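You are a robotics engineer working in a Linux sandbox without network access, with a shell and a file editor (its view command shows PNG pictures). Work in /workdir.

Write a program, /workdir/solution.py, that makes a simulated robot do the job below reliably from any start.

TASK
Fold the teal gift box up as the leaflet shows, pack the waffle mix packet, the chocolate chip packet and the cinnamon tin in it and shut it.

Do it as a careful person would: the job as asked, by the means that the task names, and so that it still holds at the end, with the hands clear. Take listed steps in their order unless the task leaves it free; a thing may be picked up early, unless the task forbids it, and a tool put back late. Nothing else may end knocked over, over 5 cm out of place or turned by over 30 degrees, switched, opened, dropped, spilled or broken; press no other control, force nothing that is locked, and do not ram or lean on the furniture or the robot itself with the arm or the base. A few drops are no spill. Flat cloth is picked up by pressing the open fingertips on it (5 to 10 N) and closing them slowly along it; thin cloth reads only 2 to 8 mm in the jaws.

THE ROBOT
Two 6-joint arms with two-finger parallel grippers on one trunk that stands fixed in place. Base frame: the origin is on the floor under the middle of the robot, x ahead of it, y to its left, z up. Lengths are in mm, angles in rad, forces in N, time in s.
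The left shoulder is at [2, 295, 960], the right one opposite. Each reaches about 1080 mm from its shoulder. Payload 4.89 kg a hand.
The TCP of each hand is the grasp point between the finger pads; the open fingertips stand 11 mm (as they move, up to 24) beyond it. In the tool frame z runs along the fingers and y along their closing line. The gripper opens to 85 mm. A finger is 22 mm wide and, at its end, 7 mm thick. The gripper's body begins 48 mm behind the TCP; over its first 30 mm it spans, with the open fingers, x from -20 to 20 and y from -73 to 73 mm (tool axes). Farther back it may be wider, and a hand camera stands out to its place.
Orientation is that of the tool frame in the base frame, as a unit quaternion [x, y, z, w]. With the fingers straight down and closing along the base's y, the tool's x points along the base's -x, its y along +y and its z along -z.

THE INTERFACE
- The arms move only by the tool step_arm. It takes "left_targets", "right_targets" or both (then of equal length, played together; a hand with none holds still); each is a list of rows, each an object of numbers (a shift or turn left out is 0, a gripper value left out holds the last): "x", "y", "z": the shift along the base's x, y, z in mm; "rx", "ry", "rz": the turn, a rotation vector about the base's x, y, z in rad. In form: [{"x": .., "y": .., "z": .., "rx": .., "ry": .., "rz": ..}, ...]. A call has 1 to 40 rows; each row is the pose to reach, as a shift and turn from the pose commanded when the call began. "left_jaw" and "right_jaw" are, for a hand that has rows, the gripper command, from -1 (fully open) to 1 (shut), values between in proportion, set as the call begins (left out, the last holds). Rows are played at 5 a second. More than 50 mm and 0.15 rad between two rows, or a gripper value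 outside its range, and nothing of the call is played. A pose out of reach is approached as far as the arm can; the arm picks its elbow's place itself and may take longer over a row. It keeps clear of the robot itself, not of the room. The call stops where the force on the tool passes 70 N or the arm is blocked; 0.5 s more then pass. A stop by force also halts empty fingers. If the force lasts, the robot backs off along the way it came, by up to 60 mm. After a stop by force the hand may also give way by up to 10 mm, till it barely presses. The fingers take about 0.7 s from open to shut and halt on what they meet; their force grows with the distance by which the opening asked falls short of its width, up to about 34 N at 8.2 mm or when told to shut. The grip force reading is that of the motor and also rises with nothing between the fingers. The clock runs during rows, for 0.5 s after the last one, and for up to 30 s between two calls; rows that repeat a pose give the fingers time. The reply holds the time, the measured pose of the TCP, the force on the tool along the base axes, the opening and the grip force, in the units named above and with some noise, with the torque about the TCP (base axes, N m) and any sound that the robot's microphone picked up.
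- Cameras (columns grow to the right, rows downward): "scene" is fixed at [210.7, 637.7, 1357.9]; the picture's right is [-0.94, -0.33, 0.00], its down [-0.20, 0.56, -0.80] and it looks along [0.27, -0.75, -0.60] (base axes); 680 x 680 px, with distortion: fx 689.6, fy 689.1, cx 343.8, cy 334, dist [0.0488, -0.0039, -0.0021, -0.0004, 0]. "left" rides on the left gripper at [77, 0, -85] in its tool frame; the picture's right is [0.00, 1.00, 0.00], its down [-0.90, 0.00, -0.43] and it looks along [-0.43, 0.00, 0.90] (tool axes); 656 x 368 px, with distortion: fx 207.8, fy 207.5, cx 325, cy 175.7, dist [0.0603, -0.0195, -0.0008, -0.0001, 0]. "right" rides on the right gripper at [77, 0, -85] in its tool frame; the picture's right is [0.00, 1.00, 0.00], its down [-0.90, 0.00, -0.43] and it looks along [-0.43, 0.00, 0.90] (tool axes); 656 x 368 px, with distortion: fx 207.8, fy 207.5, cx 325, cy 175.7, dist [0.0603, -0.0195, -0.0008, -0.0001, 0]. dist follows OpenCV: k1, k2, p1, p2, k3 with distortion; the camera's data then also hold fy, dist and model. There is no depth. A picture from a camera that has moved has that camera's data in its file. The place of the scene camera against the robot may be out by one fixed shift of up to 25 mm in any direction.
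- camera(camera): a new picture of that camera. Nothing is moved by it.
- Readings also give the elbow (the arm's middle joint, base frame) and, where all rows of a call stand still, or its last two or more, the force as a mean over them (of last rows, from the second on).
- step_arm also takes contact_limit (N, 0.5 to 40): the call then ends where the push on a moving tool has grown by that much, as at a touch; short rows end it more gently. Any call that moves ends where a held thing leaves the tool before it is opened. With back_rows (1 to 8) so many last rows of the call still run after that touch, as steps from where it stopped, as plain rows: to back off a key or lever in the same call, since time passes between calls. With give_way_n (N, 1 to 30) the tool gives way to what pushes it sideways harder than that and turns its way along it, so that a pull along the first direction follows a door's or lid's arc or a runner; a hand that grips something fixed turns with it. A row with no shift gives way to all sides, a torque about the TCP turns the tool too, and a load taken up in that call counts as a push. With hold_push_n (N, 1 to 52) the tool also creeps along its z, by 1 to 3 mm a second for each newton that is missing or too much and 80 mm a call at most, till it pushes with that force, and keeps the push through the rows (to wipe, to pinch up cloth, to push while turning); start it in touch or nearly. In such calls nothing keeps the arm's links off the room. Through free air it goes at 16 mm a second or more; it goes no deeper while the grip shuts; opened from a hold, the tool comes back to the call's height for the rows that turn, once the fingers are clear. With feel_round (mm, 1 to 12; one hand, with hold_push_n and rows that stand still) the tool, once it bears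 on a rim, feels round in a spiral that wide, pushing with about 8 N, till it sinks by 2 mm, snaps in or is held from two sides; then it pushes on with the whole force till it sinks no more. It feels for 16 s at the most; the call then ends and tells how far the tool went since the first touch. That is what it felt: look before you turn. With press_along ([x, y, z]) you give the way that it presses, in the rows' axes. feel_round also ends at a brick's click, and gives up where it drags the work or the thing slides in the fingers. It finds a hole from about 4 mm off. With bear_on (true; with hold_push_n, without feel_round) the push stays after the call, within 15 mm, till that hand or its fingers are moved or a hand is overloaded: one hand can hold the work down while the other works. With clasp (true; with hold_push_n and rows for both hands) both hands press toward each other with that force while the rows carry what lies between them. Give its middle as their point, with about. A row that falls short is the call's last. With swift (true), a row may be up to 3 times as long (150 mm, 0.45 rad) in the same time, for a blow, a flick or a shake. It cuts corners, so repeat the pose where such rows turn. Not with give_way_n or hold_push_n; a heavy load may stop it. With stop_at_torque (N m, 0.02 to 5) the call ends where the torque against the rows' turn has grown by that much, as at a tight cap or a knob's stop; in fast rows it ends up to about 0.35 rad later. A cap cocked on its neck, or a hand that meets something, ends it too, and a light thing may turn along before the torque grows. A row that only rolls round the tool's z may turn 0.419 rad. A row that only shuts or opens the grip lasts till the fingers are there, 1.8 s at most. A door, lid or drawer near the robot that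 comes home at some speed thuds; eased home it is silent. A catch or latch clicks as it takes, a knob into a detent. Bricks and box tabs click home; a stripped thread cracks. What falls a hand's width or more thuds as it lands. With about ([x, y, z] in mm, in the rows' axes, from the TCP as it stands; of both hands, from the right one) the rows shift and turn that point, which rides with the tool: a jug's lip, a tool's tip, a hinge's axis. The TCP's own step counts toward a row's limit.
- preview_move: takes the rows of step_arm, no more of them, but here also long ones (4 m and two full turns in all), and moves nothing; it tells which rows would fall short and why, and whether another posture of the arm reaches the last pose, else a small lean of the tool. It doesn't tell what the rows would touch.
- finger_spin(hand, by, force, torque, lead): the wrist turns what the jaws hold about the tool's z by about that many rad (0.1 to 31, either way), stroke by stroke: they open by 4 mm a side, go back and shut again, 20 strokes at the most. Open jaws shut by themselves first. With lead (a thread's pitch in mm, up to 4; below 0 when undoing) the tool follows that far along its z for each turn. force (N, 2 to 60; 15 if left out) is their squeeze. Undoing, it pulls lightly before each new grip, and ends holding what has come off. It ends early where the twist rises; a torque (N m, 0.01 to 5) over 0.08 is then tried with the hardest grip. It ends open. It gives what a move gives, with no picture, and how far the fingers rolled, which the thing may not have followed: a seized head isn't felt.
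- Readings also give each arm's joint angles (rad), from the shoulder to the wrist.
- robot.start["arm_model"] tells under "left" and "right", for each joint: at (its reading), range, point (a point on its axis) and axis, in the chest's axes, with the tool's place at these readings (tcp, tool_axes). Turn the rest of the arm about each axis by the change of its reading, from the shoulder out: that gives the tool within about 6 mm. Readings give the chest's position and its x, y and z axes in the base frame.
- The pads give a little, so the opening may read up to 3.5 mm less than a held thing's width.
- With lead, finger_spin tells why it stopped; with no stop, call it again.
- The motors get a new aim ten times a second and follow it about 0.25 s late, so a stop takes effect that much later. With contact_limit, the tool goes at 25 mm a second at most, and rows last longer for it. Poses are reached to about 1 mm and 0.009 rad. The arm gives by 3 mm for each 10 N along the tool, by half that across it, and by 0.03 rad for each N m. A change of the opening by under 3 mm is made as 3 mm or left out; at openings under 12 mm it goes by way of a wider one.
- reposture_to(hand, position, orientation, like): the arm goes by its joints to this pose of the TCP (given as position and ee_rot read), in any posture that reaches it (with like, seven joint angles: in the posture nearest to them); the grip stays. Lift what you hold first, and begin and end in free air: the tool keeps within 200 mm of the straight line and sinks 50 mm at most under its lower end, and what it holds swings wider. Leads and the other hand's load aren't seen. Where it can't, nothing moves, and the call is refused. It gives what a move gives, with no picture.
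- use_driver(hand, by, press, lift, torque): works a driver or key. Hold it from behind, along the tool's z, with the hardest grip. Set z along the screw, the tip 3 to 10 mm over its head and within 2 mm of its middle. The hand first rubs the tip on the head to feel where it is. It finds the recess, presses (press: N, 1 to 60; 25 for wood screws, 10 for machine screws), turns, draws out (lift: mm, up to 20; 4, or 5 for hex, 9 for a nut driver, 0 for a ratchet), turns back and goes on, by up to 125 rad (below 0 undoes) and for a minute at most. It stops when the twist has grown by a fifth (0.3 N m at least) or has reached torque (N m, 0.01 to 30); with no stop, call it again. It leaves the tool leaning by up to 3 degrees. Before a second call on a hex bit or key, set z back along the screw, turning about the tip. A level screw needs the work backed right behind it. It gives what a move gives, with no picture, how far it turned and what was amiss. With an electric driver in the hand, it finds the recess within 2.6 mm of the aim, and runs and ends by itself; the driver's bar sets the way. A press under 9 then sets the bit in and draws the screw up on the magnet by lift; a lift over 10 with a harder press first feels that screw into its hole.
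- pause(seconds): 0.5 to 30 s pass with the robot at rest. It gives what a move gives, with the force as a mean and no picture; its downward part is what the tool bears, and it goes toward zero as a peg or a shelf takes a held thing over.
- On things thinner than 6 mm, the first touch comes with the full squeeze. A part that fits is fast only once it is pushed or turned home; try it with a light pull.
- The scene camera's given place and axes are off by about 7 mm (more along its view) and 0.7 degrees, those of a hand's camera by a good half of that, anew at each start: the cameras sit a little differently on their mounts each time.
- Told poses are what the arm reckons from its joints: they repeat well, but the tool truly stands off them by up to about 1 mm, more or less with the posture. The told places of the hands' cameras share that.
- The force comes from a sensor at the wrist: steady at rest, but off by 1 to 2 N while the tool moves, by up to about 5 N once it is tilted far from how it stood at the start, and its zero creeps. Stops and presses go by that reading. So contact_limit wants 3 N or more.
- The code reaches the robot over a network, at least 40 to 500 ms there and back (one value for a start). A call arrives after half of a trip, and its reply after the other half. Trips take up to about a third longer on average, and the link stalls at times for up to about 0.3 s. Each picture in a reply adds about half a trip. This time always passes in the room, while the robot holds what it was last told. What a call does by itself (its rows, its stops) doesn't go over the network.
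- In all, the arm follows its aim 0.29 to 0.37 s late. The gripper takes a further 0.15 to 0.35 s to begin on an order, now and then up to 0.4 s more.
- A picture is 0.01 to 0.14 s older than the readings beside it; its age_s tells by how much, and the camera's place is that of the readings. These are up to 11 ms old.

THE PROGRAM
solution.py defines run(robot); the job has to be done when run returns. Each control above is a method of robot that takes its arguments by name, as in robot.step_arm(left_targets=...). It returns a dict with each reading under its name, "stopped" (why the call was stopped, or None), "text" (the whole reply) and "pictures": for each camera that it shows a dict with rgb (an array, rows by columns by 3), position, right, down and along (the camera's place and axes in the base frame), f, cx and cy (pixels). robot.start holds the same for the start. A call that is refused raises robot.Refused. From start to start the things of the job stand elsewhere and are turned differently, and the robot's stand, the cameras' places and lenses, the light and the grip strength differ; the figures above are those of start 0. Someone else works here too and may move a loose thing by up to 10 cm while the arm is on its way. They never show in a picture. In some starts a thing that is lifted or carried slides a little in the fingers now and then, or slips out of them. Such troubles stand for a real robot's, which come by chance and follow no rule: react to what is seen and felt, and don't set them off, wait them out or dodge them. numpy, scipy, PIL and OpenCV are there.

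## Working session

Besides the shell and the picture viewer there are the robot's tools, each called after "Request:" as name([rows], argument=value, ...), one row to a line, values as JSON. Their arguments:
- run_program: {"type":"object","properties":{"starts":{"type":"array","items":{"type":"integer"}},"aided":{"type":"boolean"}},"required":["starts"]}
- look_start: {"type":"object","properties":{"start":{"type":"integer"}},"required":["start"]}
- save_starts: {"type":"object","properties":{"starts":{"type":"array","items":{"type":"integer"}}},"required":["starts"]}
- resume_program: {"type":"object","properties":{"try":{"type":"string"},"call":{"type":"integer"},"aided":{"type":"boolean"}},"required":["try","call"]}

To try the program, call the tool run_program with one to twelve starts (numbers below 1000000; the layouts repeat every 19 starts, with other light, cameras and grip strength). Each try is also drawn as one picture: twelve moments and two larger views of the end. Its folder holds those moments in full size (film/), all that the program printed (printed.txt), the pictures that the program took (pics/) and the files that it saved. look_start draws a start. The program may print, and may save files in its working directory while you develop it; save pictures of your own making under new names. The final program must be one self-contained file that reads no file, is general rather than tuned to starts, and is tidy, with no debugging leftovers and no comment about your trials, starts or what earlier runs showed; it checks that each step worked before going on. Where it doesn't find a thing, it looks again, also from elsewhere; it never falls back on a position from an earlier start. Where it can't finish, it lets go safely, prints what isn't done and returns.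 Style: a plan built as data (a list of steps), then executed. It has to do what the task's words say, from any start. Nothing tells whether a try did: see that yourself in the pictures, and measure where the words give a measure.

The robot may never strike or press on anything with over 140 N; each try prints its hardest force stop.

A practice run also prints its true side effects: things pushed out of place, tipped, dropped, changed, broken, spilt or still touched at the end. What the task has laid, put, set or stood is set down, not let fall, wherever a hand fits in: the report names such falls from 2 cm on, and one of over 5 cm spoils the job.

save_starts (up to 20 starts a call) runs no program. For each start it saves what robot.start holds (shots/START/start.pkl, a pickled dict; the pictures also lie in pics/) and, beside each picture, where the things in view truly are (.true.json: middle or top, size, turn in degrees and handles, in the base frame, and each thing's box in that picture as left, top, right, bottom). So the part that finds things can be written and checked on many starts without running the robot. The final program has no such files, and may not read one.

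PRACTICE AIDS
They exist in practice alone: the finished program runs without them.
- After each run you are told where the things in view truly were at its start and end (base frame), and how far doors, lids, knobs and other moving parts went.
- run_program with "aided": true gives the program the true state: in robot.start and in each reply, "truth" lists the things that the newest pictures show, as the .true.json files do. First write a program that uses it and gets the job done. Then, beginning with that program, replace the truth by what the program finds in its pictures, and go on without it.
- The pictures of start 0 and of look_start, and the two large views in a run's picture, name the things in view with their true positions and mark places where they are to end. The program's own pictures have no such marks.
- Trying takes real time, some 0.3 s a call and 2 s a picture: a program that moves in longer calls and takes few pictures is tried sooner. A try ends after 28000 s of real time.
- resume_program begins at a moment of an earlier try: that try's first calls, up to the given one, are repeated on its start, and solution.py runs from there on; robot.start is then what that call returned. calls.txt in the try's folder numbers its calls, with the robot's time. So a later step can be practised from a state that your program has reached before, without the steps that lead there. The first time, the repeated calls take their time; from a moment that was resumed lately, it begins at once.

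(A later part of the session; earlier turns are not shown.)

Request:
run_program(starts=[1010,1011,1012,1013,1014,1015,1016,1017,1018,1019,1020,1021])

```text
start 1010: the program ran to its end; ended at 889 s after 442 calls; force stops 0; side effects: none; picture: runs/067_start1010/film.png
truly, at the start (base frame, mm): teal gift box middle [399.0, 126.0, 741.0], turned -128.0 degrees; waffle mix packet middle [588.0, 343.0, 749.0], turned 167.0 degrees; teal gift box inside top [402.0, 124.0, 742.0], turned -128.0 degrees; chocolate chip packet middle [475.0, -152.0, 748.0], turned 124.0 degrees; cinnamon tin middle [585.0, -186.0, 748.0], turned -108.0 degrees; teal gift box left inner wall middle [510.0, 270.0, 741.0], turned to 0.0 degrees (shut 90.0, open 0.0); teal gift box left wall top middle [491.0, 246.0, 741.0], turned to 0.0 degrees (shut 90.0, open 0.0); gift box leaflet middle [766.0, 102.0, 873.0], turned -87.0 degrees; teal gift box right lid wing middle [470.0, -61.0, 741.0], turned to 0.0 degrees (shut 90.0, open 0.0); teal gift box left back ear middle [534.0, 165.0, 741.0], turned to 0.0 degrees (shut 90.0, open 0.0); teal gift box left outer wall middle [472.0, 221.0, 741.0], turned to -0.0 degrees (shut 90.0, open 0.0); tomato slice middle [530.0, 440.0, 752.0], turned -87.0 degrees; teal gift box tuck flap middle [597.0, -27.0, 741.0], turned to -0.0 degrees (shut 90.0, open 0.0); teal gift box left lid wing middle [598.0, 104.0, 741.0], turned to 0.0 degrees (shut 90.0, open 0.0); teal gift box left front ear middle [402.0, 266.0, 741.0], turned to -0.0 degrees (shut 90.0, open 0.0); sausage patty middle [448.0, 441.0, 753.0], turned -87.0 degrees
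truly, at the end (base frame, mm): teal gift box left wall top middle [480.0, 89.0, 799.0], turned to 88.4 degrees (shut 90.0, open 0.0); teal gift box right wall top middle [476.0, -88.0, 799.0], turned to 85.8 degrees (shut 90.0, open 0.0); teal gift box left lid wing middle [479.0, 83.0, 775.0], turned to 90.3 degrees (shut 90.0, open 0.0); teal gift box right lid wing middle [476.0, -82.0, 775.0], turned to 91.0 degrees (shut 90.0, open 0.0); teal gift box left outer wall middle [480.0, 92.0, 770.0], turned to 89.6 degrees (shut 90.0, open 0.0); teal gift box left inner wall middle [479.0, 87.0, 771.0], turned to 91.6 degrees (shut 90.0, open 0.0); teal gift box right outer wall middle [476.0, -90.0, 770.0], turned to 89.5 degrees (shut 90.0, open 0.0); teal gift box right inner wall middle [476.0, -85.0, 771.0], turned to 93.5 degrees (shut 90.0, open 0.0); teal gift box lid middle [478.0, 1.0, 797.0], turned to 91.1 degrees (shut 90.0, open 0.0); teal gift box back wall middle [533.0, 0.0, 770.0], turned to 91.1 degrees (shut 90.0, open 0.0); teal gift box front wall middle [422.0, 2.0, 770.0], turned to 89.3 degrees (shut 90.0, open 0.0); gift box leaflet middle [766.0, 102.0, 873.0], turned -87.0 degrees; sausage patty middle [448.0, 441.0, 753.0], turned -87.0 degrees; tomato slice middle [530.0, 440.0, 752.0], turned -87.0 degrees; cheese square middle [364.0, 440.0, 751.0], turned -87.0 degrees
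truly, parts that move: teal gift box left inner wall turns from 90 (shut) to 0 (open) degrees: 0 at the start, 0 to 103.1 on the way, 91.6 at the end; teal gift box left wall top turns from 90 (shut) to 0 (open) degrees: 0 at the start, -0.3 to 103.6 on the way, 88.4 at the end; teal gift box right lid wing turns from 90 (shut) to 0 (open) degrees: 0 at the start, 0 to 160 on the way, 91 at the end; teal gift box left back ear turns from 90 (shut) to 0 (open) degrees: 0 at the start, -23.5 to 161.5 on the way, 89.5 at the end; teal gift box left outer wall turns from 90 (shut) to 0 (open) degrees: -0 at the start, -9.2 to 90.5 on the way, 89.6 at the end; teal gift box tuck flap turns from 90 (shut) to 0 (open) degrees: -0 at the start, -4.6 to 109.1 on the way, 88.5 at the end; teal gift box left lid wing turns from 90 (shut) to 0 (open) degrees: 0 at the start, 0 to 161.1 on the way, 90.3 at the end; teal gift box left front ear turns from 90 (shut) to 0 (open) degrees: -0 at the start, -14.2 to 163.2 on the way, 89.5 at the end
fold the right wing: the check afterwards failed

start 1011: the program ran to its end; ended at 907 s after 483 calls; force stops 0; side effects: none; picture: runs/067_start1011/film.png
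truly, at the start (base frame, mm): teal gift box middle [449.0, 68.0, 741.0], turned -122.0 degrees; waffle mix packet middle [591.0, 287.0, 749.0], turned 94.0 degrees; teal gift box inside top [452.0, 66.0, 742.0], turned -122.0 degrees; chocolate chip packet middle [536.0, -203.0, 748.0], turned 94.0 degrees; cinnamon tin middle [659.0, -189.0, 748.0], turned -32.0 degrees; tomato slice middle [630.0, 390.0, 752.0], turned -87.0 degrees; sausage patty middle [548.0, 391.0, 753.0], turned -87.0 degrees; tomato slice middle [630.0, 473.0, 752.0], turned -98.0 degrees; teal gift box left inner wall middle [544.0, 223.0, 741.0], turned to 0.0 degrees (shut 90.0, open 0.0); sausage patty middle [548.0, 474.0, 753.0], turned -98.0 degrees; teal gift box right lid wing middle [540.0, -110.0, 741.0], turned to 0.0 degrees (shut 90.0, open 0.0); filling platter middle [506.0, 432.0, 743.0], turned -90.0 degrees; teal gift box left wall top middle [528.0, 197.0, 741.0], turned to 0.0 degrees (shut 90.0, open 0.0); cheese square middle [464.0, 390.0, 751.0], turned -87.0 degrees; teal gift box left outer wall middle [511.0, 170.0, 741.0], turned to -0.0 degrees (shut 90.0, open 0.0); teal gift box left back ear middle [579.0, 121.0, 741.0], turned to 0.0 degrees (shut 90.0, open 0.0)
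truly, at the end (base frame, mm): teal gift box middle [485.0, 4.0, 741.0], turned -88.0 degrees; waffle mix packet middle [488.0, 56.0, 751.0], turned 180.0 degrees; teal gift box inside top [489.0, 5.0, 742.0], turned -88.0 degrees; chocolate chip packet middle [489.0, -51.0, 750.0], turned 1.0 degrees; cinnamon tin middle [495.0, -202.0, 760.0], turned 17.0 degrees; egg round middle [381.0, 390.0, 753.0], turned -87.0 degrees; cheese square middle [464.0, 390.0, 751.0], turned -87.0 degrees; teal gift box left lid wing middle [544.0, 110.0, 855.0], turned to -0.5 degrees (shut 90.0, open 0.0); sausage patty middle [548.0, 391.0, 753.0], turned -87.0 degrees; egg round middle [381.0, 473.0, 753.0], turned -98.0 degrees; filling platter middle [506.0, 432.0, 743.0], turned -90.0 degrees; cheese square middle [464.0, 473.0, 751.0], turned -98.0 degrees; teal gift box left wall top middle [483.0, 93.0, 799.0], turned to 87.9 degrees (shut 90.0, open 0.0); sausage patty middle [548.0, 474.0, 753.0], turned -98.0 degrees; teal gift box left outer wall middle [483.0, 95.0, 770.0], turned to 89.6 degrees (shut 90.0, open 0.0); tomato slice middle [630.0, 390.0, 752.0], turned -87.0 degrees
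truly, parts that move: teal gift box left inner wall turns from 90 (shut) to 0 (open) degrees: 0 at the start, 0 to 104.4 on the way, 92.5 at the end; teal gift box right lid wing turns from 90 (shut) to 0 (open) degrees: 0 at the start, 0 to 0 on the way, -0 at the end; teal gift box left wall top turns from 90 (shut) to 0 (open) degrees: 0 at the start, -0.3 to 103.6 on the way, 87.9 at the end; teal gift box left outer wall turns from 90 (shut) to 0 (open) degrees: -0 at the start, -5 to 90.4 on the way, 89.6 at the end; teal gift box left back ear turns from 90 (shut) to 0 (open) degrees: 0 at the start, -15 to 161.4 on the way, 89.5 at the end; teal gift box back wall turns from 90 (shut) to 0 (open) degrees: -0 at the start, -0 to 103.3 on the way, 89.2 at the end; teal gift box right back ear turns from 90 (shut) to 0 (open) degrees: 0 at the start, -2 to 163.6 on the way, 89.5 at the end; teal gift box right outer wall turns from 90 (shut) to 0 (open) degrees: -0 at the start, -0 to 90.4 on the way, 89.5 at the end
pack the cinnamon tin: the right hand lost what it held
pack the cinnamon tin: the cinnamon tin was not found
pack the cinnamon tin: the cinnamon tin was not found
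pack the cinnamon tin: the cinnamon tin was not found
Not done: pack the cinnamon tin; fold the left wing; fold the right wing; fold the tuck flap; shut the lid; take the hands away

start 1012: the program ran to its end; ended at 799 s after 404 calls; force stops 0; side effects: none; picture: runs/067_start1012/film.png
truly, at the start (base frame, mm): teal gift box middle [428.0, 49.0, 741.0], turned -105.0 degrees; waffle mix packet middle [653.0, 227.0, 749.0], turned 54.0 degrees; teal gift box inside top [431.0, 48.0, 742.0], turned -105.0 degrees; chocolate chip packet middle [585.0, -194.0, 748.0], turned -66.0 degrees; cinnamon tin middle [761.0, -188.0, 748.0], turned 133.0 degrees; teal gift box left back ear middle [537.0, 137.0, 741.0], turned to 0.0 degrees (shut 90.0, open 0.0); teal gift box left wall top middle [467.0, 196.0, 741.0], turned to 0.0 degrees (shut 90.0, open 0.0); teal gift box left inner wall middle [475.0, 225.0, 741.0], turned to 0.0 degrees (shut 90.0, open 0.0); teal gift box left outer wall middle [459.0, 165.0, 741.0], turned to -0.0 degrees (shut 90.0, open 0.0); teal gift box left lid wing middle [619.0, 106.0, 741.0], turned to 0.0 degrees (shut 90.0, open 0.0); teal gift box left front ear middle [376.0, 180.0, 741.0], turned to -0.0 degrees (shut 90.0, open 0.0); teal gift box back wall middle [510.0, 27.0, 741.0], turned to -0.0 degrees (shut 90.0, open 0.0); sausage patty middle [548.0, 391.0, 753.0], turned -87.0 degrees; teal gift box lid middle [591.0, 6.0, 741.0], turned to -0.0 degrees (shut 90.0, open 0.0); teal gift box right lid wing middle [565.0, -95.0, 741.0], turned to 0.0 degrees (shut 90.0, open 0.0); cheese square middle [464.0, 390.0, 751.0], turned -87.0 degrees
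truly, at the end (base frame, mm): teal gift box left wall top middle [484.0, 88.0, 799.0], turned to 87.9 degrees (shut 90.0, open 0.0); teal gift box right wall top middle [484.0, -90.0, 799.0], turned to 87.1 degrees (shut 90.0, open 0.0); teal gift box left lid wing middle [483.0, 81.0, 775.0], turned to 91.1 degrees (shut 90.0, open 0.0); teal gift box right lid wing middle [483.0, -83.0, 775.0], turned to 91.5 degrees (shut 90.0, open 0.0); teal gift box left outer wall middle [484.0, 90.0, 770.0], turned to 89.6 degrees (shut 90.0, open 0.0); teal gift box left inner wall middle [484.0, 85.0, 771.0], turned to 92.1 degrees (shut 90.0, open 0.0); teal gift box right outer wall middle [484.0, -92.0, 770.0], turned to 89.5 degrees (shut 90.0, open 0.0); teal gift box right inner wall middle [484.0, -87.0, 771.0], turned to 92.2 degrees (shut 90.0, open 0.0); teal gift box lid middle [484.0, -1.0, 797.0], turned to 91.0 degrees (shut 90.0, open 0.0); teal gift box back wall middle [540.0, -1.0, 770.0], turned to 91.1 degrees (shut 90.0, open 0.0); teal gift box front wall middle [428.0, -1.0, 770.0], turned to 89.3 degrees (shut 90.0, open 0.0); cheese square middle [464.0, 390.0, 751.0], turned -87.0 degrees; sausage patty middle [548.0, 391.0, 753.0], turned -87.0 degrees; egg round middle [381.0, 390.0, 753.0], turned -87.0 degrees; gift box leaflet middle [846.0, 89.0, 873.0], turned -89.0 degrees; tomato slice middle [630.0, 390.0, 752.0], turned -87.0 degrees
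truly, parts that move: teal gift box left back ear turns from 90 (shut) to 0 (open) degrees: 0 at the start, -25.7 to 160.5 on the way, 89.5 at the end; teal gift box left wall top turns from 90 (shut) to 0 (open) degrees: 0 at the start, -0.3 to 103.9 on the way, 87.9 at the end; teal gift box left inner wall turns from 90 (shut) to 0 (open) degrees: 0 at the start, 0 to 107.2 on the way, 92.1 at the end; teal gift box left outer wall turns from 90 (shut) to 0 (open) degrees: -0 at the start, -8.3 to 90.5 on the way, 89.6 at the end; teal gift box left lid wing turns from 90 (shut) to 0 (open) degrees: 0 at the start, -0.5 to 160.7 on the way, 91.1 at the end; teal gift box left front ear turns from 90 (shut) to 0 (open) degrees: -0 at the start, -13.1 to 163.6 on the way, 89.5 at the end; teal gift box back wall turns from 90 (shut) to 0 (open) degrees: -0 at the start, -0.6 to 111.1 on the way, 91.1 at the end; teal gift box lid turns from 90 (shut) to 0 (open) degrees: -0 at the start, -36.7 to 91 on the way, 91 at the end

start 1013: the program ran to its end; ended at 809 s after 418 calls; force stops 0; side effects: none; picture: runs/067_start1013/film.png
truly, at the start (base frame, mm): teal gift box middle [395.0, -176.0, 741.0], turned -90.0 degrees; waffle mix packet middle [533.0, 128.0, 749.0], turned 156.0 degrees; teal gift box inside top [399.0, -176.0, 742.0], turned -90.0 degrees; chocolate chip packet middle [508.0, -382.0, 748.0], turned 142.0 degrees; cinnamon tin middle [699.0, -372.0, 748.0], turned 18.0 degrees; teal gift box right inner wall middle [395.0, -358.0, 741.0], turned to 0.0 degrees (shut 90.0, open 0.0); teal gift box right wall top middle [395.0, -328.0, 741.0], turned to 0.0 degrees (shut 90.0, open 0.0); teal gift box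 right outer wall middle [395.0, -296.0, 741.0], turned to -0.0 degrees (shut 90.0, open 0.0); teal gift box left lid wing middle [566.0, -73.0, 741.0], turned to 0.0 degrees (shut 90.0, open 0.0); gift box leaflet middle [770.0, -116.0, 873.0], turned -89.0 degrees; teal gift box right back ear middle [478.0, -290.0, 741.0], turned to 0.0 degrees (shut 90.0, open 0.0); teal gift box left back ear middle [479.0, -63.0, 741.0], turned to 0.0 degrees (shut 90.0, open 0.0); teal gift box right front ear middle [311.0, -289.0, 741.0], turned to -0.0 degrees (shut 90.0, open 0.0); teal gift box left inner wall middle [396.0, 6.0, 741.0], turned to 0.0 degrees (shut 90.0, open 0.0); teal gift box left wall top middle [396.0, -25.0, 741.0], turned to 0.0 degrees (shut 90.0, open 0.0); teal gift box left outer wall middle [395.0, -56.0, 741.0], turned to -0.0 degrees (shut 90.0, open 0.0)
truly, at the end (base frame, mm): teal gift box right wall top middle [479.0, -147.0, 799.0], turned to 85.6 degrees (shut 90.0, open 0.0); teal gift box left wall top middle [482.0, 30.0, 799.0], turned to 87.9 degrees (shut 90.0, open 0.0); teal gift box left lid wing middle [481.0, 24.0, 775.0], turned to 90.7 degrees (shut 90.0, open 0.0); teal gift box right lid wing middle [478.0, -140.0, 775.0], turned to 91.6 degrees (shut 90.0, open 0.0); teal gift box right outer wall middle [479.0, -149.0, 770.0], turned to 89.5 degrees (shut 90.0, open 0.0); teal gift box left outer wall middle [482.0, 33.0, 770.0], turned to 89.6 degrees (shut 90.0, open 0.0); teal gift box right inner wall middle [479.0, -144.0, 771.0], turned to 93.7 degrees (shut 90.0, open 0.0); teal gift box left inner wall middle [482.0, 28.0, 771.0], turned to 92.1 degrees (shut 90.0, open 0.0); teal gift box lid middle [481.0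, -58.0, 797.0], turned to 90.9 degrees (shut 90.0, open 0.0); teal gift box back wall middle [536.0, -59.0, 770.0], turned to 91.2 degrees (shut 90.0, open 0.0); teal gift box front wall middle [424.0, -57.0, 770.0], turned to 89.2 degrees (shut 90.0, open 0.0); tomato slice middle [530.0, 241.0, 752.0], turned -87.0 degrees; sausage patty middle [447.0, 241.0, 753.0], turned -87.0 degrees; gift box leaflet middle [770.0, -116.0, 873.0], turned -89.0 degrees; cheese square middle [364.0, 241.0, 751.0], turned -87.0 degrees; filling platter middle [406.0, 282.0, 743.0], turned -90.0 degrees
truly, parts that move: teal gift box right inner wall turns from 90 (shut) to 0 (open) degrees: 0 at the start, 0 to 112.6 on the way, 93.7 at the end; teal gift box right wall top turns from 90 (shut) to 0 (open) degrees: 0 at the start, 0 to 88.2 on the way, 85.6 at the end; teal gift box right outer wall turns from 90 (shut) to 0 (open) degrees: -0 at the start, -0 to 90.5 on the way, 89.5 at the end; teal gift box left lid wing turns from 90 (shut) to 0 (open) degrees: 0 at the start, -0.4 to 159.2 on the way, 90.7 at the end; teal gift box right back ear turns from 90 (shut) to 0 (open) degrees: 0 at the start, -3.2 to 163.1 on the way, 89.5 at the end; teal gift box left back ear turns from 90 (shut) to 0 (open) degrees: 0 at the start, -16.2 to 162.1 on the way, 89.5 at the end; teal gift box right front ear turns from 90 (shut) to 0 (open) degrees: -0 at the start, -15.4 to 165.2 on the way, 89.5 at the end; teal gift box left inner wall turns from 90 (shut) to 0 (open) degrees: 0 at the start, 0 to 105.5 on the way, 92.1 at the end

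start 1014: the program ran to its end; ended at 835 s after 396 calls; force stops 0; side effects: none; picture: runs/067_start1014/film.png
truly, at the start (base frame, mm): teal gift box middle [446.0, -109.0, 741.0], turned -84.0 degrees; waffle mix packet middle [603.0, 83.0, 749.0], turned -179.0 degrees; teal gift box inside top [450.0, -108.0, 742.0], turned -84.0 degrees; chocolate chip packet middle [519.0, -370.0, 748.0], turned -9.0 degrees; cinnamon tin middle [675.0, -299.0, 748.0], turned 156.0 degrees; teal gift box left back ear middle [517.0, 12.0, 741.0], turned to 0.0 degrees (shut 90.0, open 0.0); tomato slice middle [580.0, 240.0, 752.0], turned -87.0 degrees; sausage patty middle [498.0, 241.0, 753.0], turned -87.0 degrees; teal gift box left lid wing middle [605.0, 13.0, 741.0], turned to 0.0 degrees (shut 90.0, open 0.0); teal gift box left inner wall middle [427.0, 72.0, 741.0], turned to 0.0 degrees (shut 90.0, open 0.0); teal gift box left wall top middle [430.0, 42.0, 741.0], turned to 0.0 degrees (shut 90.0, open 0.0); teal gift box left outer wall middle [433.0, 11.0, 741.0], turned to -0.0 degrees (shut 90.0, open 0.0); cheese square middle [414.0, 240.0, 751.0], turned -87.0 degrees; filling platter middle [456.0, 282.0, 743.0], turned -90.0 degrees; tomato slice middle [580.0, 323.0, 752.0], turned -98.0 degrees; teal gift box right inner wall middle [465.0, -290.0, 741.0], turned to 0.0 degrees (shut 90.0, open 0.0)
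truly, at the end (base frame, mm): teal gift box left wall top middle [482.0, 23.0, 799.0], turned to 88.2 degrees (shut 90.0, open 0.0); teal gift box right wall top middle [482.0, -154.0, 799.0], turned to 85.4 degrees (shut 90.0, open 0.0); teal gift box left lid wing middle [482.0, 16.0, 775.0], turned to 92.1 degrees (shut 90.0, open 0.0); teal gift box right lid wing middle [481.0, -148.0, 775.0], turned to 91.5 degrees (shut 90.0, open 0.0); teal gift box left outer wall middle [482.0, 25.0, 770.0], turned to 89.6 degrees (shut 90.0, open 0.0); teal gift box left inner wall middle [482.0, 21.0, 771.0], turned to 91.8 degrees (shut 90.0, open 0.0); teal gift box right outer wall middle [481.0, -157.0, 770.0], turned to 89.6 degrees (shut 90.0, open 0.0); teal gift box right inner wall middle [482.0, -152.0, 771.0], turned to 93.9 degrees (shut 90.0, open 0.0); teal gift box lid middle [482.0, -66.0, 797.0], turned to 91.1 degrees (shut 90.0, open 0.0); teal gift box back wall middle [537.0, -66.0, 770.0], turned to 91.0 degrees (shut 90.0, open 0.0); teal gift box front wall middle [426.0, -65.0, 770.0], turned to 89.4 degrees (shut 90.0, open 0.0); sausage patty middle [498.0, 241.0, 753.0], turned -87.0 degrees; cheese square middle [414.0, 240.0, 751.0], turned -87.0 degrees; tomato slice middle [580.0, 240.0, 752.0], turned -87.0 degrees; filling platter middle [456.0, 282.0, 743.0], turned -90.0 degrees; egg round middle [331.0, 240.0, 753.0], turned -87.0 degrees
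truly, parts that move: teal gift box left back ear turns from 90 (shut) to 0 (open) degrees: 0 at the start, -19 to 160.2 on the way, 89.5 at the end; teal gift box left lid wing turns from 90 (shut) to 0 (open) degrees: 0 at the start, 0 to 164.6 on the way, 92.1 at the end; teal gift box left inner wall turns from 90 (shut) to 0 (open) degrees: 0 at the start, -0.1 to 99.6 on the way, 91.8 at the end; teal gift box left wall top turns from 90 (shut) to 0 (open) degrees: 0 at the start, -0.3 to 103.9 on the way, 88.2 at the end; teal gift box left outer wall turns from 90 (shut) to 0 (open) degrees: -0 at the start, -5.1 to 90.5 on the way, 89.6 at the end; teal gift box right inner wall turns from 90 (shut) to 0 (open) degrees: 0 at the start, 0 to 112.2 on the way, 93.9 at the end; teal gift box back wall turns from 90 (shut) to 0 (open) degrees: -0 at the start, -0 to 91.8 on the way, 91 at the end; teal gift box left front ear turns from 90 (shut) to 0 (open) degrees: -0 at the start, -13.2 to 163.6 on the way, 89.5 at the end

start 1015: the program ran to its end; ended at 976 s after 410 calls; force stops 0; side effects: none; picture: runs/067_start1015/film.png
truly, at the start (base frame, mm): teal gift box middle [405.0, 39.0, 741.0], turned -86.0 degrees; waffle mix packet middle [589.0, 263.0, 749.0], turned -18.0 degrees; teal gift box inside top [409.0, 39.0, 742.0], turned -86.0 degrees; chocolate chip packet middle [505.0, -200.0, 748.0], turned -164.0 degrees; cinnamon tin middle [644.0, -166.0, 748.0], turned -155.0 degrees; tomato slice middle [580.0, 390.0, 752.0], turned -87.0 degrees; teal gift box right lid wing middle [583.0, -52.0, 741.0], turned to 0.0 degrees (shut 90.0, open 0.0); gift box leaflet middle [827.0, 50.0, 873.0], turned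 -91.0 degrees; teal gift box right back ear middle [497.0, -67.0, 741.0], turned to 0.0 degrees (shut 90.0, open 0.0); teal gift box left lid wing middle [567.0, 156.0, 741.0], turned to 0.0 degrees (shut 90.0, open 0.0); tomato slice middle [580.0, 473.0, 752.0], turned -98.0 degrees; teal gift box right inner wall middle [419.0, -143.0, 741.0], turned to 0.0 degrees (shut 90.0, open 0.0); sausage patty middle [498.0, 391.0, 753.0], turned -87.0 degrees; teal gift box right wall top middle [417.0, -112.0, 741.0], turned to 0.0 degrees (shut 90.0, open 0.0); teal gift box right outer wall middle [414.0, -81.0, 741.0], turned to -0.0 degrees (shut 90.0, open 0.0); teal gift box tuck flap middle [654.0, 58.0, 741.0], turned to -0.0 degrees (shut 90.0, open 0.0)
truly, at the end (base frame, mm): teal gift box left wall top middle [465.0, 94.0, 799.0], turned to 87.9 degrees (shut 90.0, open 0.0); teal gift box right wall top middle [473.0, -83.0, 799.0], turned to 85.4 degrees (shut 90.0, open 0.0); teal gift box left lid wing middle [465.0, 87.0, 775.0], turned to 91.8 degrees (shut 90.0, open 0.0); teal gift box right lid wing middle [472.0, -75.0, 775.0], turned to 93.2 degrees (shut 90.0, open 0.0); teal gift box left outer wall middle [465.0, 97.0, 770.0], turned to 89.6 degrees (shut 90.0, open 0.0); teal gift box left inner wall middle [465.0, 92.0, 771.0], turned to 92.1 degrees (shut 90.0, open 0.0); teal gift box right outer wall middle [473.0, -85.0, 770.0], turned to 89.5 degrees (shut 90.0, open 0.0); teal gift box right inner wall middle [473.0, -80.0, 771.0], turned to 93.9 degrees (shut 90.0, open 0.0); teal gift box lid middle [469.0, 6.0, 797.0], turned to 91.1 degrees (shut 90.0, open 0.0); teal gift box back wall middle [525.0, 8.0, 770.0], turned to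 91.0 degrees (shut 90.0, open 0.0); teal gift box front wall middle [413.0, 3.0, 770.0], turned to 89.3 degrees (shut 90.0, open 0.0); sausage patty middle [498.0, 391.0, 753.0], turned -87.0 degrees; cheese square middle [414.0, 390.0, 751.0], turned -87.0 degrees; tomato slice middle [580.0, 390.0, 752.0], turned -87.0 degrees; egg round middle [331.0, 390.0, 753.0], turned -87.0 degrees; gift box leaflet middle [827.0, 50.0, 873.0], turned -91.0 degrees
truly, parts that move: teal gift box right lid wing turns from 90 (shut) to 0 (open) degrees: 0 at the start, -0.7 to 162.6 on the way, 93.2 at the end; teal gift box right back ear turns from 90 (shut) to 0 (open) degrees: 0 at the start, -5.1 to 162.1 on the way, 89.5 at the end; teal gift box left lid wing turns from 90 (shut) to 0 (open) degrees: 0 at the start, 0 to 160.7 on the way, 91.8 at the end; teal gift box right inner wall turns from 90 (shut) to 0 (open) degrees: 0 at the start, 0 to 114.2 on the way, 93.9 at the end; teal gift box right wall top turns from 90 (shut) to 0 (open) degrees: 0 at the start, 0 to 88.2 on the way, 85.4 at the end; teal gift box right outer wall turns from 90 (shut) to 0 (open) degrees: -0 at the start, -0 to 90.4 on the way, 89.5 at the end; teal gift box tuck flap turns from 90 (shut) to 0 (open) degrees: -0 at the start, -7.2 to 108.9 on the way, 88.5 at the end; teal gift box left back ear turns from 90 (shut) to 0 (open) degrees: 0 at the start, -17.8 to 163.5 on the way, 89.5 at the end

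start 1016: the program ran to its end; ended at 883 s after 409 calls; force stops 0; side effects: none; picture: runs/067_start1016/film.png
truly, at the start (base frame, mm): teal gift box middle [395.0, -114.0, 741.0], turned -79.0 degrees; waffle mix packet middle [498.0, 143.0, 749.0], turned -113.0 degrees; teal gift box inside top [399.0, -113.0, 742.0], turned -79.0 degrees; chocolate chip packet middle [641.0, -327.0, 748.0], turned 72.0 degrees; cinnamon tin middle [566.0, -282.0, 748.0], turned -151.0 degrees; teal gift box left lid wing middle [543.0, 20.0, 741.0], turned to 0.0 degrees (shut 90.0, open 0.0); teal gift box left back ear middle [456.0, 13.0, 741.0], turned to 0.0 degrees (shut 90.0, open 0.0); teal gift box lid middle [561.0, -83.0, 741.0], turned to -0.0 degrees (shut 90.0, open 0.0); teal gift box tuck flap middle [640.0, -68.0, 741.0], turned to -0.0 degrees (shut 90.0, open 0.0); teal gift box back wall middle [478.0, -98.0, 741.0], turned to -0.0 degrees (shut 90.0, open 0.0); tomato slice middle [580.0, 241.0, 752.0], turned -87.0 degrees; teal gift box left outer wall middle [373.0, 4.0, 741.0], turned to -0.0 degrees (shut 90.0, open 0.0); teal gift box left wall top middle [367.0, 35.0, 741.0], turned to 0.0 degrees (shut 90.0, open 0.0); sausage patty middle [497.0, 241.0, 753.0], turned -87.0 degrees; teal gift box left inner wall middle [361.0, 65.0, 741.0], turned to 0.0 degrees (shut 90.0, open 0.0); gift box leaflet middle [806.0, -113.0, 873.0], turned -91.0 degrees
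truly, at the end (base frame, mm): teal gift box left wall top middle [490.0, 28.0, 799.0], turned to 88.1 degrees (shut 90.0, open 0.0); teal gift box right wall top middle [482.0, -150.0, 799.0], turned to 85.5 degrees (shut 90.0, open 0.0); teal gift box left lid wing middle [488.0, 21.0, 775.0], turned to 92.1 degrees (shut 90.0, open 0.0); teal gift box right lid wing middle [481.0, -142.0, 775.0], turned to 92.2 degrees (shut 90.0, open 0.0); teal gift box left outer wall middle [490.0, 30.0, 770.0], turned to 89.6 degrees (shut 90.0, open 0.0); teal gift box left inner wall middle [489.0, 25.0, 771.0], turned to 91.9 degrees (shut 90.0, open 0.0); teal gift box right outer wall middle [482.0, -152.0, 770.0], turned to 89.6 degrees (shut 90.0, open 0.0); teal gift box right inner wall middle [482.0, -147.0, 771.0], turned to 93.8 degrees (shut 90.0, open 0.0); teal gift box lid middle [486.0, -61.0, 797.0], turned to 90.9 degrees (shut 90.0, open 0.0); teal gift box back wall middle [541.0, -63.0, 770.0], turned to 91.2 degrees (shut 90.0, open 0.0); teal gift box front wall middle [429.0, -58.0, 770.0], turned to 89.2 degrees (shut 90.0, open 0.0); sausage patty middle [497.0, 241.0, 753.0], turned -87.0 degrees; tomato slice middle [580.0, 241.0, 752.0], turned -87.0 degrees; cheese square middle [414.0, 241.0, 751.0], turned -87.0 degrees; filling platter middle [456.0, 282.0, 743.0], turned -90.0 degrees; egg round middle [331.0, 241.0, 753.0], turned -87.0 degrees
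truly, parts that move: teal gift box left lid wing turns from 90 (shut) to 0 (open) degrees: 0 at the start, -0.5 to 161.7 on the way, 92.1 at the end; teal gift box left back ear turns from 90 (shut) to 0 (open) degrees: 0 at the start, -16.8 to 161.3 on the way, 89.5 at the end; teal gift box lid turns from 90 (shut) to 0 (open) degrees: -0 at the start, -30.5 to 90.9 on the way, 90.9 at the end; teal gift box tuck flap turns from 90 (shut) to 0 (open) degrees: -0 at the start, -8.2 to 110.9 on the way, 88.7 at the end; teal gift box back wall turns from 90 (shut) to 0 (open) degrees: -0 at the start, -0 to 91.8 on the way, 91.2 at the end; teal gift box left outer wall turns from 90 (shut) to 0 (open) degrees: -0 at the start, -4.1 to 90.5 on the way, 89.6 at the end; teal gift box left wall top turns from 90 (shut) to 0 (open) degrees: 0 at the start, -0.3 to 103.9 on the way, 88.1 at the end; teal gift box left inner wall turns from 90 (shut) to 0 (open) degrees: 0 at the start, 0 to 105.7 on the way, 91.9 at the end

start 1017: the program ran to its end; ended at 899 s after 456 calls; force stops 0; side effects: none; picture: runs/067_start1017/film.png
truly, at the start (base frame, mm): teal gift box middle [313.0, 45.0, 741.0], turned -67.0 degrees; waffle mix packet middle [543.0, 259.0, 749.0], turned -4.0 degrees; teal gift box inside top [317.0, 47.0, 742.0], turned -67.0 degrees; chocolate chip packet middle [515.0, -150.0, 748.0], turned 89.0 degrees; cinnamon tin middle [485.0, -229.0, 748.0], turned -3.0 degrees; gift box leaflet middle [771.0, 10.0, 873.0], turned -91.0 degrees; tomato slice middle [530.0, 390.0, 752.0], turned -87.0 degrees; teal gift box right inner wall middle [384.0, -122.0, 741.0], turned to 0.0 degrees (shut 90.0, open 0.0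); tomato slice middle [530.0, 473.0, 752.0], turned -98.0 degrees; teal gift box tuck flap middle [543.0, 143.0, 741.0], turned to -0.0 degrees (shut 90.0, open 0.0); teal gift box right lid wing middle [511.0, 16.0, 741.0], turned to 0.0 degrees (shut 90.0, open 0.0); sausage patty middle [448.0, 391.0, 753.0], turned -87.0 degrees; slider leaflet middle [747.0, 622.0, 873.0], turned -90.0 degrees; teal gift box right back ear middle [434.0, -26.0, 741.0], turned to 0.0 degrees (shut 90.0, open 0.0); teal gift box right wall top middle [372.0, -94.0, 741.0], turned to 0.0 degrees (shut 90.0, open 0.0); sausage patty middle [448.0, 474.0, 753.0], turned -98.0 degrees
truly, at the end (base frame, mm): teal gift box left wall top middle [479.0, 94.0, 799.0], turned to 89.3 degrees (shut 90.0, open 0.0); teal gift box right wall top middle [478.0, -83.0, 799.0], turned to 85.5 degrees (shut 90.0, open 0.0); teal gift box left lid wing middle [479.0, 87.0, 775.0], turned to 92.5 degrees (shut 90.0, open 0.0); teal gift box right lid wing middle [477.0, -76.0, 775.0], turned to 92.6 degrees (shut 90.0, open 0.0); teal gift box left outer wall middle [479.0, 96.0, 770.0], turned to 89.6 degrees (shut 90.0, open 0.0); teal gift box left inner wall middle [479.0, 92.0, 771.0], turned to 90.7 degrees (shut 90.0, open 0.0); teal gift box right outer wall middle [478.0, -86.0, 770.0], turned to 89.5 degrees (shut 90.0, open 0.0); teal gift box right inner wall middle [478.0, -81.0, 771.0], turned to 93.7 degrees (shut 90.0, open 0.0); teal gift box lid middle [479.0, 5.0, 797.0], turned to 91.2 degrees (shut 90.0, open 0.0); teal gift box back wall middle [534.0, 5.0, 770.0], turned to 91.0 degrees (shut 90.0, open 0.0); teal gift box front wall middle [422.0, 6.0, 770.0], turned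 to 89.4 degrees (shut 90.0, open 0.0); gift box leaflet middle [771.0, 10.0, 873.0], turned -91.0 degrees; sausage patty middle [448.0, 391.0, 753.0], turned -87.0 degrees; tomato slice middle [530.0, 390.0, 752.0], turned -87.0 degrees; cheese square middle [364.0, 390.0, 751.0], turned -87.0 degrees; filling platter middle [406.0, 432.0, 743.0], turned -90.0 degrees
truly, parts that move: teal gift box right inner wall turns from 90 (shut) to 0 (open) degrees: 0 at the start, 0 to 112.6 on the way, 93.7 at the end; teal gift box tuck flap turns from 90 (shut) to 0 (open) degrees: -0 at the start, -6.5 to 108.6 on the way, 88.4 at the end; teal gift box right lid wing turns from 90 (shut) to 0 (open) degrees: 0 at the start, 0 to 162.8 on the way, 92.6 at the end; teal gift box right back ear turns from 90 (shut) to 0 (open) degrees: 0 at the start, -6.7 to 163.6 on the way, 89.5 at the end; teal gift box right wall top turns from 90 (shut) to 0 (open) degrees: 0 at the start, 0 to 88.2 on the way, 85.5 at the end; teal gift box left lid wing turns from 90 (shut) to 0 (open) degrees: 0 at the start, -1 to 162.3 on the way, 92.5 at the end; teal gift box lid turns from 90 (shut) to 0 (open) degrees: -0 at the start, -38.4 to 91.2 on the way, 91.2 at the end; teal gift box right outer wall turns from 90 (shut) to 0 (open) degrees: -0 at the start, -0 to 90.5 on the way, 89.5 at the end

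start 1018: the program ran to its end; ended at 804 s after 400 calls; force stops 0; side effects: none; picture: runs/067_start1018/film.png
truly, at the start (base frame, mm): teal gift box middle [301.0, -103.0, 741.0], turned -106.0 degrees; waffle mix packet middle [502.0, 147.0, 749.0], turned -59.0 degrees; teal gift box inside top [305.0, -104.0, 742.0], turned -106.0 degrees; chocolate chip packet middle [537.0, -306.0, 748.0], turned -88.0 degrees; cinnamon tin middle [620.0, -242.0, 748.0], turned 19.0 degrees; gift box leaflet middle [777.0, -65.0, 873.0], turned -90.0 degrees; teal gift box tuck flap middle [542.0, -171.0, 741.0], turned to -0.0 degrees (shut 90.0, open 0.0); teal gift box left lid wing middle [494.0, -49.0, 741.0], turned to 0.0 degrees (shut 90.0, open 0.0); teal gift box right lid wing middle [437.0, -250.0, 741.0], turned to 0.0 degrees (shut 90.0, open 0.0); tomato slice middle [530.0, 290.0, 752.0], turned -87.0 degrees; teal gift box lid middle [464.0, -149.0, 741.0], turned to -0.0 degrees (shut 90.0, open 0.0); teal gift box left back ear middle [412.0, -17.0, 741.0], turned to 0.0 degrees (shut 90.0, open 0.0); sausage patty middle [448.0, 291.0, 753.0], turned -87.0 degrees; tomato slice middle [530.0, 373.0, 752.0], turned -98.0 degrees; teal gift box left inner wall middle [350.0, 72.0, 741.0], turned to 0.0 degrees (shut 90.0, open 0.0); teal gift box right back ear middle [351.0, -235.0, 741.0], turned to 0.0 degrees (shut 90.0, open 0.0)
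truly, at the end (base frame, mm): teal gift box right wall top middle [484.0, -98.0, 799.0], turned to 85.6 degrees (shut 90.0, open 0.0); teal gift box left wall top middle [482.0, 79.0, 799.0], turned to 88.3 degrees (shut 90.0, open 0.0); teal gift box left lid wing middle [482.0, 73.0, 775.0], turned to 89.8 degrees (shut 90.0, open 0.0); teal gift box right lid wing middle [483.0, -91.0, 775.0], turned to 91.8 degrees (shut 90.0, open 0.0); teal gift box right outer wall middle [484.0, -100.0, 770.0], turned to 89.5 degrees (shut 90.0, open 0.0); teal gift box right inner wall middle [484.0, -95.0, 771.0], turned to 93.7 degrees (shut 90.0, open 0.0); teal gift box left outer wall middle [482.0, 82.0, 770.0], turned to 89.6 degrees (shut 90.0, open 0.0); teal gift box left inner wall middle [482.0, 77.0, 771.0], turned to 91.6 degrees (shut 90.0, open 0.0); teal gift box lid middle [483.0, -9.0, 797.0], turned to 91.1 degrees (shut 90.0, open 0.0); teal gift box back wall middle [539.0, -9.0, 770.0], turned to 91.0 degrees (shut 90.0, open 0.0); teal gift box front wall middle [427.0, -10.0, 770.0], turned to 89.4 degrees (shut 90.0, open 0.0); sausage patty middle [448.0, 291.0, 753.0], turned -87.0 degrees; tomato slice middle [530.0, 290.0, 752.0], turned -87.0 degrees; cheese square middle [364.0, 290.0, 751.0], turned -87.0 degrees; gift box leaflet middle [777.0, -65.0, 873.0], turned -90.0 degrees; filling platter middle [406.0, 332.0, 743.0], turned -90.0 degrees
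truly, parts that move: teal gift box tuck flap turns from 90 (shut) to 0 (open) degrees: -0 at the start, -8.9 to 109.8 on the way, 88.4 at the end; teal gift box left lid wing turns from 90 (shut) to 0 (open) degrees: 0 at the start, -0.3 to 157.2 on the way, 89.8 at the end; teal gift box right lid wing turns from 90 (shut) to 0 (open) degrees: 0 at the start, 0 to 161.8 on the way, 91.8 at the end; teal gift box lid turns from 90 (shut) to 0 (open) degrees: -0 at the start, -28 to 91.1 on the way, 91.1 at the end; teal gift box left back ear turns from 90 (shut) to 0 (open) degrees: 0 at the start, -14.3 to 161.4 on the way, 89.5 at the end; teal gift box left inner wall turns from 90 (shut) to 0 (open) degrees: 0 at the start, -0.1 to 97.3 on the way, 91.6 at the end; teal gift box right back ear turns from 90 (shut) to 0 (open) degrees: 0 at the start, -1.2 to 161.3 on the way, 89.5 at the end; teal gift box right inner wall turns from 90 (shut) to 0 (open) degrees: 0 at the start, 0 to 110.1 on the way, 93.7 at the end

start 1019: the program ran to its end; ended at 821 s after 432 calls; force stops 0; side effects: none; picture: runs/067_start1019/film.png
truly, at the start (base frame, mm): teal gift box middle [526.0, -102.0, 741.0], turned -91.0 degrees; waffle mix packet middle [641.0, 136.0, 749.0], turned -60.0 degrees; teal gift box inside top [530.0, -102.0, 742.0], turned -91.0 degrees; chocolate chip packet middle [669.0, -309.0, 748.0], turned -180.0 degrees; cinnamon tin middle [560.0, -318.0, 750.0], turned -120.0 degrees; teal gift box right inner wall middle [523.0, -284.0, 741.0], turned to -0.0 degrees (shut 90.0, open 0.0); teal gift box right wall top middle [523.0, -253.0, 741.0], turned to -0.0 degrees (shut 90.0, open 0.0); teal gift box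 right outer wall middle [524.0, -221.0, 741.0], turned to -0.0 degrees (shut 90.0, open 0.0); teal gift box right back ear middle [607.0, -216.0, 741.0], turned to 0.0 degrees (shut 90.0, open 0.0); teal gift box left wall top middle [529.0, 50.0, 741.0], turned to 0.0 degrees (shut 90.0, open 0.0); teal gift box left outer wall middle [528.0, 18.0, 741.0], turned to -0.0 degrees (shut 90.0, open 0.0); teal gift box left inner wall middle [530.0, 81.0, 741.0], turned to 0.0 degrees (shut 90.0, open 0.0); teal gift box left back ear middle [612.0, 10.0, 741.0], turned to 0.0 degrees (shut 90.0, open 0.0); teal gift box right front ear middle [441.0, -213.0, 741.0], turned to -0.0 degrees (shut 90.0, open 0.0); teal gift box right lid wing middle [695.0, -209.0, 741.0], turned to 0.0 degrees (shut 90.0, open 0.0); teal gift box left front ear middle [445.0, 13.0, 741.0], turned to -0.0 degrees (shut 90.0, open 0.0)
truly, at the end (base frame, mm): teal gift box left wall top middle [509.0, 79.0, 799.0], turned to 88.0 degrees (shut 90.0, open 0.0); teal gift box right wall top middle [505.0, -98.0, 799.0], turned to 85.4 degrees (shut 90.0, open 0.0); teal gift box left lid wing middle [508.0, 72.0, 775.0], turned to 92.9 degrees (shut 90.0, open 0.0); teal gift box right lid wing middle [504.0, -92.0, 775.0], turned to 91.1 degrees (shut 90.0, open 0.0); teal gift box left outer wall middle [509.0, 81.0, 770.0], turned to 89.6 degrees (shut 90.0, open 0.0); teal gift box left inner wall middle [509.0, 77.0, 771.0], turned to 92.0 degrees (shut 90.0, open 0.0); teal gift box right outer wall middle [505.0, -101.0, 770.0], turned to 89.5 degrees (shut 90.0, open 0.0); teal gift box right inner wall middle [505.0, -96.0, 771.0], turned to 93.9 degrees (shut 90.0, open 0.0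); teal gift box lid middle [507.0, -10.0, 797.0], turned to 91.1 degrees (shut 90.0, open 0.0); teal gift box back wall middle [563.0, -11.0, 770.0], turned to 91.0 degrees (shut 90.0, open 0.0); teal gift box front wall middle [451.0, -8.0, 770.0], turned to 89.3 degrees (shut 90.0, open 0.0); cheese square middle [514.0, 290.0, 751.0], turned -87.0 degrees; sausage patty middle [598.0, 291.0, 753.0], turned -87.0 degrees; egg round middle [431.0, 290.0, 753.0], turned -87.0 degrees; filling platter middle [556.0, 332.0, 743.0], turned -90.0 degrees; tomato slice middle [680.0, 290.0, 752.0], turned -87.0 degrees
truly, parts that move: teal gift box right inner wall turns from 90 (shut) to 0 (open) degrees: -0 at the start, -0 to 113.5 on the way, 93.9 at the end; teal gift box right wall top turns from 90 (shut) to 0 (open) degrees: -0 at the start, -0 to 87.9 on the way, 85.4 at the end; teal gift box right outer wall turns from 90 (shut) to 0 (open) degrees: -0 at the start, -0 to 90.5 on the way, 89.5 at the end; teal gift box right back ear turns from 90 (shut) to 0 (open) degrees: 0 at the start, -3 to 163 on the way, 89.5 at the end; teal gift box left wall top turns from 90 (shut) to 0 (open) degrees: 0 at the start, -0.3 to 103.9 on the way, 88 at the end; teal gift box left outer wall turns from 90 (shut) to 0 (open) degrees: -0 at the start, -7.4 to 90.5 on the way, 89.6 at the end; teal gift box left inner wall turns from 90 (shut) to 0 (open) degrees: 0 at the start, 0 to 104.8 on the way, 92 at the end; teal gift box left back ear turns from 90 (shut) to 0 (open) degrees: 0 at the start, -16 to 161 on the way, 89.5 at the end
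pack the chocolate chip packet: the chocolate chip packet is not in the fingers

start 1020: the program ran to its end; ended at 929 s after 442 calls; force stops 0; side effects: none; picture: runs/067_start1020/film.png
truly, at the start (base frame, mm): teal gift box middle [347.0, 6.0, 741.0], turned -72.0 degrees; waffle mix packet middle [534.0, 228.0, 749.0], turned -123.0 degrees; teal gift box inside top [351.0, 8.0, 742.0], turned -72.0 degrees; chocolate chip packet middle [525.0, -136.0, 748.0], turned 41.0 degrees; cinnamon tin middle [696.0, -230.0, 748.0], turned 64.0 degrees; teal gift box left lid wing middle [478.0, 157.0, 741.0], turned to 0.0 degrees (shut 90.0, open 0.0); teal gift box tuck flap middle [585.0, 82.0, 741.0], turned to -0.0 degrees (shut 90.0, open 0.0); teal gift box left back ear middle [392.0, 139.0, 741.0], turned to 0.0 degrees (shut 90.0, open 0.0); teal gift box lid middle [508.0, 57.0, 741.0], turned to -0.0 degrees (shut 90.0, open 0.0); tomato slice middle [530.0, 390.0, 752.0], turned -87.0 degrees; sausage patty middle [448.0, 391.0, 753.0], turned -87.0 degrees; teal gift box back wall middle [428.0, 32.0, 741.0], turned to -0.0 degrees (shut 90.0, open 0.0); gift box leaflet middle [764.0, 47.0, 873.0], turned -84.0 degrees; teal gift box left wall top middle [301.0, 151.0, 741.0], turned to 0.0 degrees (shut 90.0, open 0.0); teal gift box left outer wall middle [311.0, 121.0, 741.0], turned to -0.0 degrees (shut 90.0, open 0.0); cheese square middle [364.0, 390.0, 751.0], turned -87.0 degrees
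truly, at the end (base frame, mm): teal gift box left wall top middle [476.0, 86.0, 799.0], turned to 87.6 degrees (shut 90.0, open 0.0); teal gift box right wall top middle [474.0, -91.0, 799.0], turned to 85.3 degrees (shut 90.0, open 0.0); teal gift box left lid wing middle [475.0, 79.0, 775.0], turned to 94.6 degrees (shut 90.0, open 0.0); teal gift box right lid wing middle [474.0, -84.0, 775.0], turned to 91.2 degrees (shut 90.0, open 0.0); teal gift box left outer wall middle [476.0, 89.0, 770.0], turned to 89.6 degrees (shut 90.0, open 0.0); teal gift box left inner wall middle [476.0, 84.0, 771.0], turned to 92.4 degrees (shut 90.0, open 0.0); teal gift box right outer wall middle [474.0, -93.0, 770.0], turned to 89.6 degrees (shut 90.0, open 0.0); teal gift box right inner wall middle [474.0, -88.0, 771.0], turned to 93.9 degrees (shut 90.0, open 0.0); teal gift box lid middle [475.0, -2.0, 797.0], turned to 91.0 degrees (shut 90.0, open 0.0); teal gift box back wall middle [531.0, -3.0, 770.0], turned to 91.1 degrees (shut 90.0, open 0.0); teal gift box front wall middle [419.0, -2.0, 770.0], turned to 89.3 degrees (shut 90.0, open 0.0); gift box leaflet middle [764.0, 47.0, 873.0], turned -84.0 degrees; sausage patty middle [448.0, 391.0, 753.0], turned -87.0 degrees; tomato slice middle [530.0, 390.0, 752.0], turned -87.0 degrees; cheese square middle [364.0, 390.0, 751.0], turned -87.0 degrees; filling platter middle [406.0, 432.0, 743.0], turned -90.0 degrees
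truly, parts that move: teal gift box left lid wing turns from 90 (shut) to 0 (open) degrees: 0 at the start, -0.3 to 165.8 on the way, 94.6 at the end; teal gift box tuck flap turns from 90 (shut) to 0 (open) degrees: -0 at the start, -5.3 to 111.4 on the way, 88.5 at the end; teal gift box left back ear turns from 90 (shut) to 0 (open) degrees: 0 at the start, -26.5 to 159.9 on the way, 89.5 at the end; teal gift box lid turns from 90 (shut) to 0 (open) degrees: -0 at the start, -38.3 to 91.1 on the way, 91 at the end; teal gift box back wall turns from 90 (shut) to 0 (open) degrees: -0 at the start, -0 to 112.6 on the way, 91.1 at the end; teal gift box left wall top turns from 90 (shut) to 0 (open) degrees: 0 at the start, -0.3 to 103.9 on the way, 87.6 at the end; teal gift box left outer wall turns from 90 (shut) to 0 (open) degrees: -0 at the start, -8.7 to 90.5 on the way, 89.6 at the end; teal gift box right back ear turns from 90 (shut) to 0 (open) degrees: 0 at the start, -10.1 to 163.4 on the way, 89.5 at the end
clear the work space: the chocolate chip packet is not in the fingers

start 1021: the program ran to its end; ended at 904 s after 446 calls; force stops 0; side effects: none; picture: runs/067_start1021/film.png
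truly, at the start (base frame, mm): teal gift box middle [426.0, 130.0, 741.0], turned -59.0 degrees; waffle mix packet middle [698.0, 294.0, 750.0], turned -103.0 degrees; teal gift box inside top [430.0, 132.0, 742.0], turned -59.0 degrees; chocolate chip packet middle [384.0, -152.0, 748.0], turned -159.0 degrees; cinnamon tin middle [571.0, -132.0, 748.0], turned -95.0 degrees; tomato slice middle [580.0, 390.0, 752.0], turned -87.0 degrees; tomato slice middle [580.0, 473.0, 752.0], turned -98.0 degrees; teal gift box right inner wall middle [521.0, -26.0, 741.0], turned to 0.0 degrees (shut 90.0, open 0.0); teal gift box tuck flap middle [640.0, 259.0, 741.0], turned to -0.0 degrees (shut 90.0, open 0.0); sausage patty middle [498.0, 391.0, 753.0], turned -87.0 degrees; slider leaflet middle [797.0, 622.0, 873.0], turned -90.0 degrees; teal gift box right wall top middle [505.0, 1.0, 741.0], turned to 0.0 degrees (shut 90.0, open 0.0); sausage patty middle [498.0, 474.0, 753.0], turned -98.0 degrees; teal gift box left lid wing middle [518.0, 308.0, 741.0], turned to 0.0 degrees (shut 90.0, open 0.0); teal gift box right front ear middle [413.0, -10.0, 741.0], turned to -0.0 degrees (shut 90.0, open 0.0); teal gift box right outer wall middle [488.0, 27.0, 741.0], turned to -0.0 degrees (shut 90.0, open 0.0)
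truly, at the end (base frame, mm): teal gift box left wall top middle [481.0, 91.0, 799.0], turned to 88.1 degrees (shut 90.0, open 0.0); teal gift box right wall top middle [478.0, -86.0, 799.0], turned to 85.6 degrees (shut 90.0, open 0.0); teal gift box left lid wing middle [480.0, 84.0, 775.0], turned to 92.9 degrees (shut 90.0, open 0.0); teal gift box right lid wing middle [477.0, -79.0, 775.0], turned to 92.2 degrees (shut 90.0, open 0.0); teal gift box left outer wall middle [481.0, 93.0, 770.0], turned to 89.6 degrees (shut 90.0, open 0.0); teal gift box left inner wall middle [481.0, 89.0, 771.0], turned to 91.9 degrees (shut 90.0, open 0.0); teal gift box right outer wall middle [478.0, -89.0, 770.0], turned to 89.5 degrees (shut 90.0, open 0.0); teal gift box right inner wall middle [478.0, -84.0, 771.0], turned to 93.7 degrees (shut 90.0, open 0.0); teal gift box lid middle [480.0, 2.0, 797.0], turned to 91.1 degrees (shut 90.0, open 0.0); teal gift box back wall middle [535.0, 1.0, 770.0], turned to 91.0 degrees (shut 90.0, open 0.0); teal gift box front wall middle [423.0, 3.0, 770.0], turned to 89.3 degrees (shut 90.0, open 0.0); teal gift box tuck flap middle [425.0, 3.0, 769.0], turned to 88.5 degrees (shut 90.0, open 0.0); sausage patty middle [498.0, 391.0, 753.0], turned -87.0 degrees; cheese square middle [414.0, 390.0, 751.0], turned -87.0 degrees; tomato slice middle [580.0, 390.0, 752.0], turned -87.0 degrees; gift box leaflet middle [820.0, -15.0, 873.0], turned -89.0 degrees
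truly, parts that move: teal gift box right inner wall turns from 90 (shut) to 0 (open) degrees: 0 at the start, 0 to 111.6 on the way, 93.7 at the end; teal gift box tuck flap turns from 90 (shut) to 0 (open) degrees: -0 at the start, -8.1 to 110.8 on the way, 88.5 at the end; teal gift box right wall top turns from 90 (shut) to 0 (open) degrees: 0 at the start, 0 to 88.1 on the way, 85.6 at the end; teal gift box left lid wing turns from 90 (shut) to 0 (open) degrees: 0 at the start, 0 to 162.8 on the way, 92.9 at the end; teal gift box right front ear turns from 90 (shut) to 0 (open) degrees: -0 at the start, -14.9 to 163.3 on the way, 89.5 at the end; teal gift box right outer wall turns from 90 (shut) to 0 (open) degrees: -0 at the start, -0 to 90.5 on the way, 89.5 at the end; teal gift box lid turns from 90 (shut) to 0 (open) degrees: -0 at the start, -29.3 to 91.1 on the way, 91.1 at the end; teal gift box right back ear turns from 90 (shut) to 0 (open) degrees: 0 at the start, -1.8 to 163.8 on the way, 89.5 at the end
pack the waffle mix packet: a finger met the waffle mix packet
```

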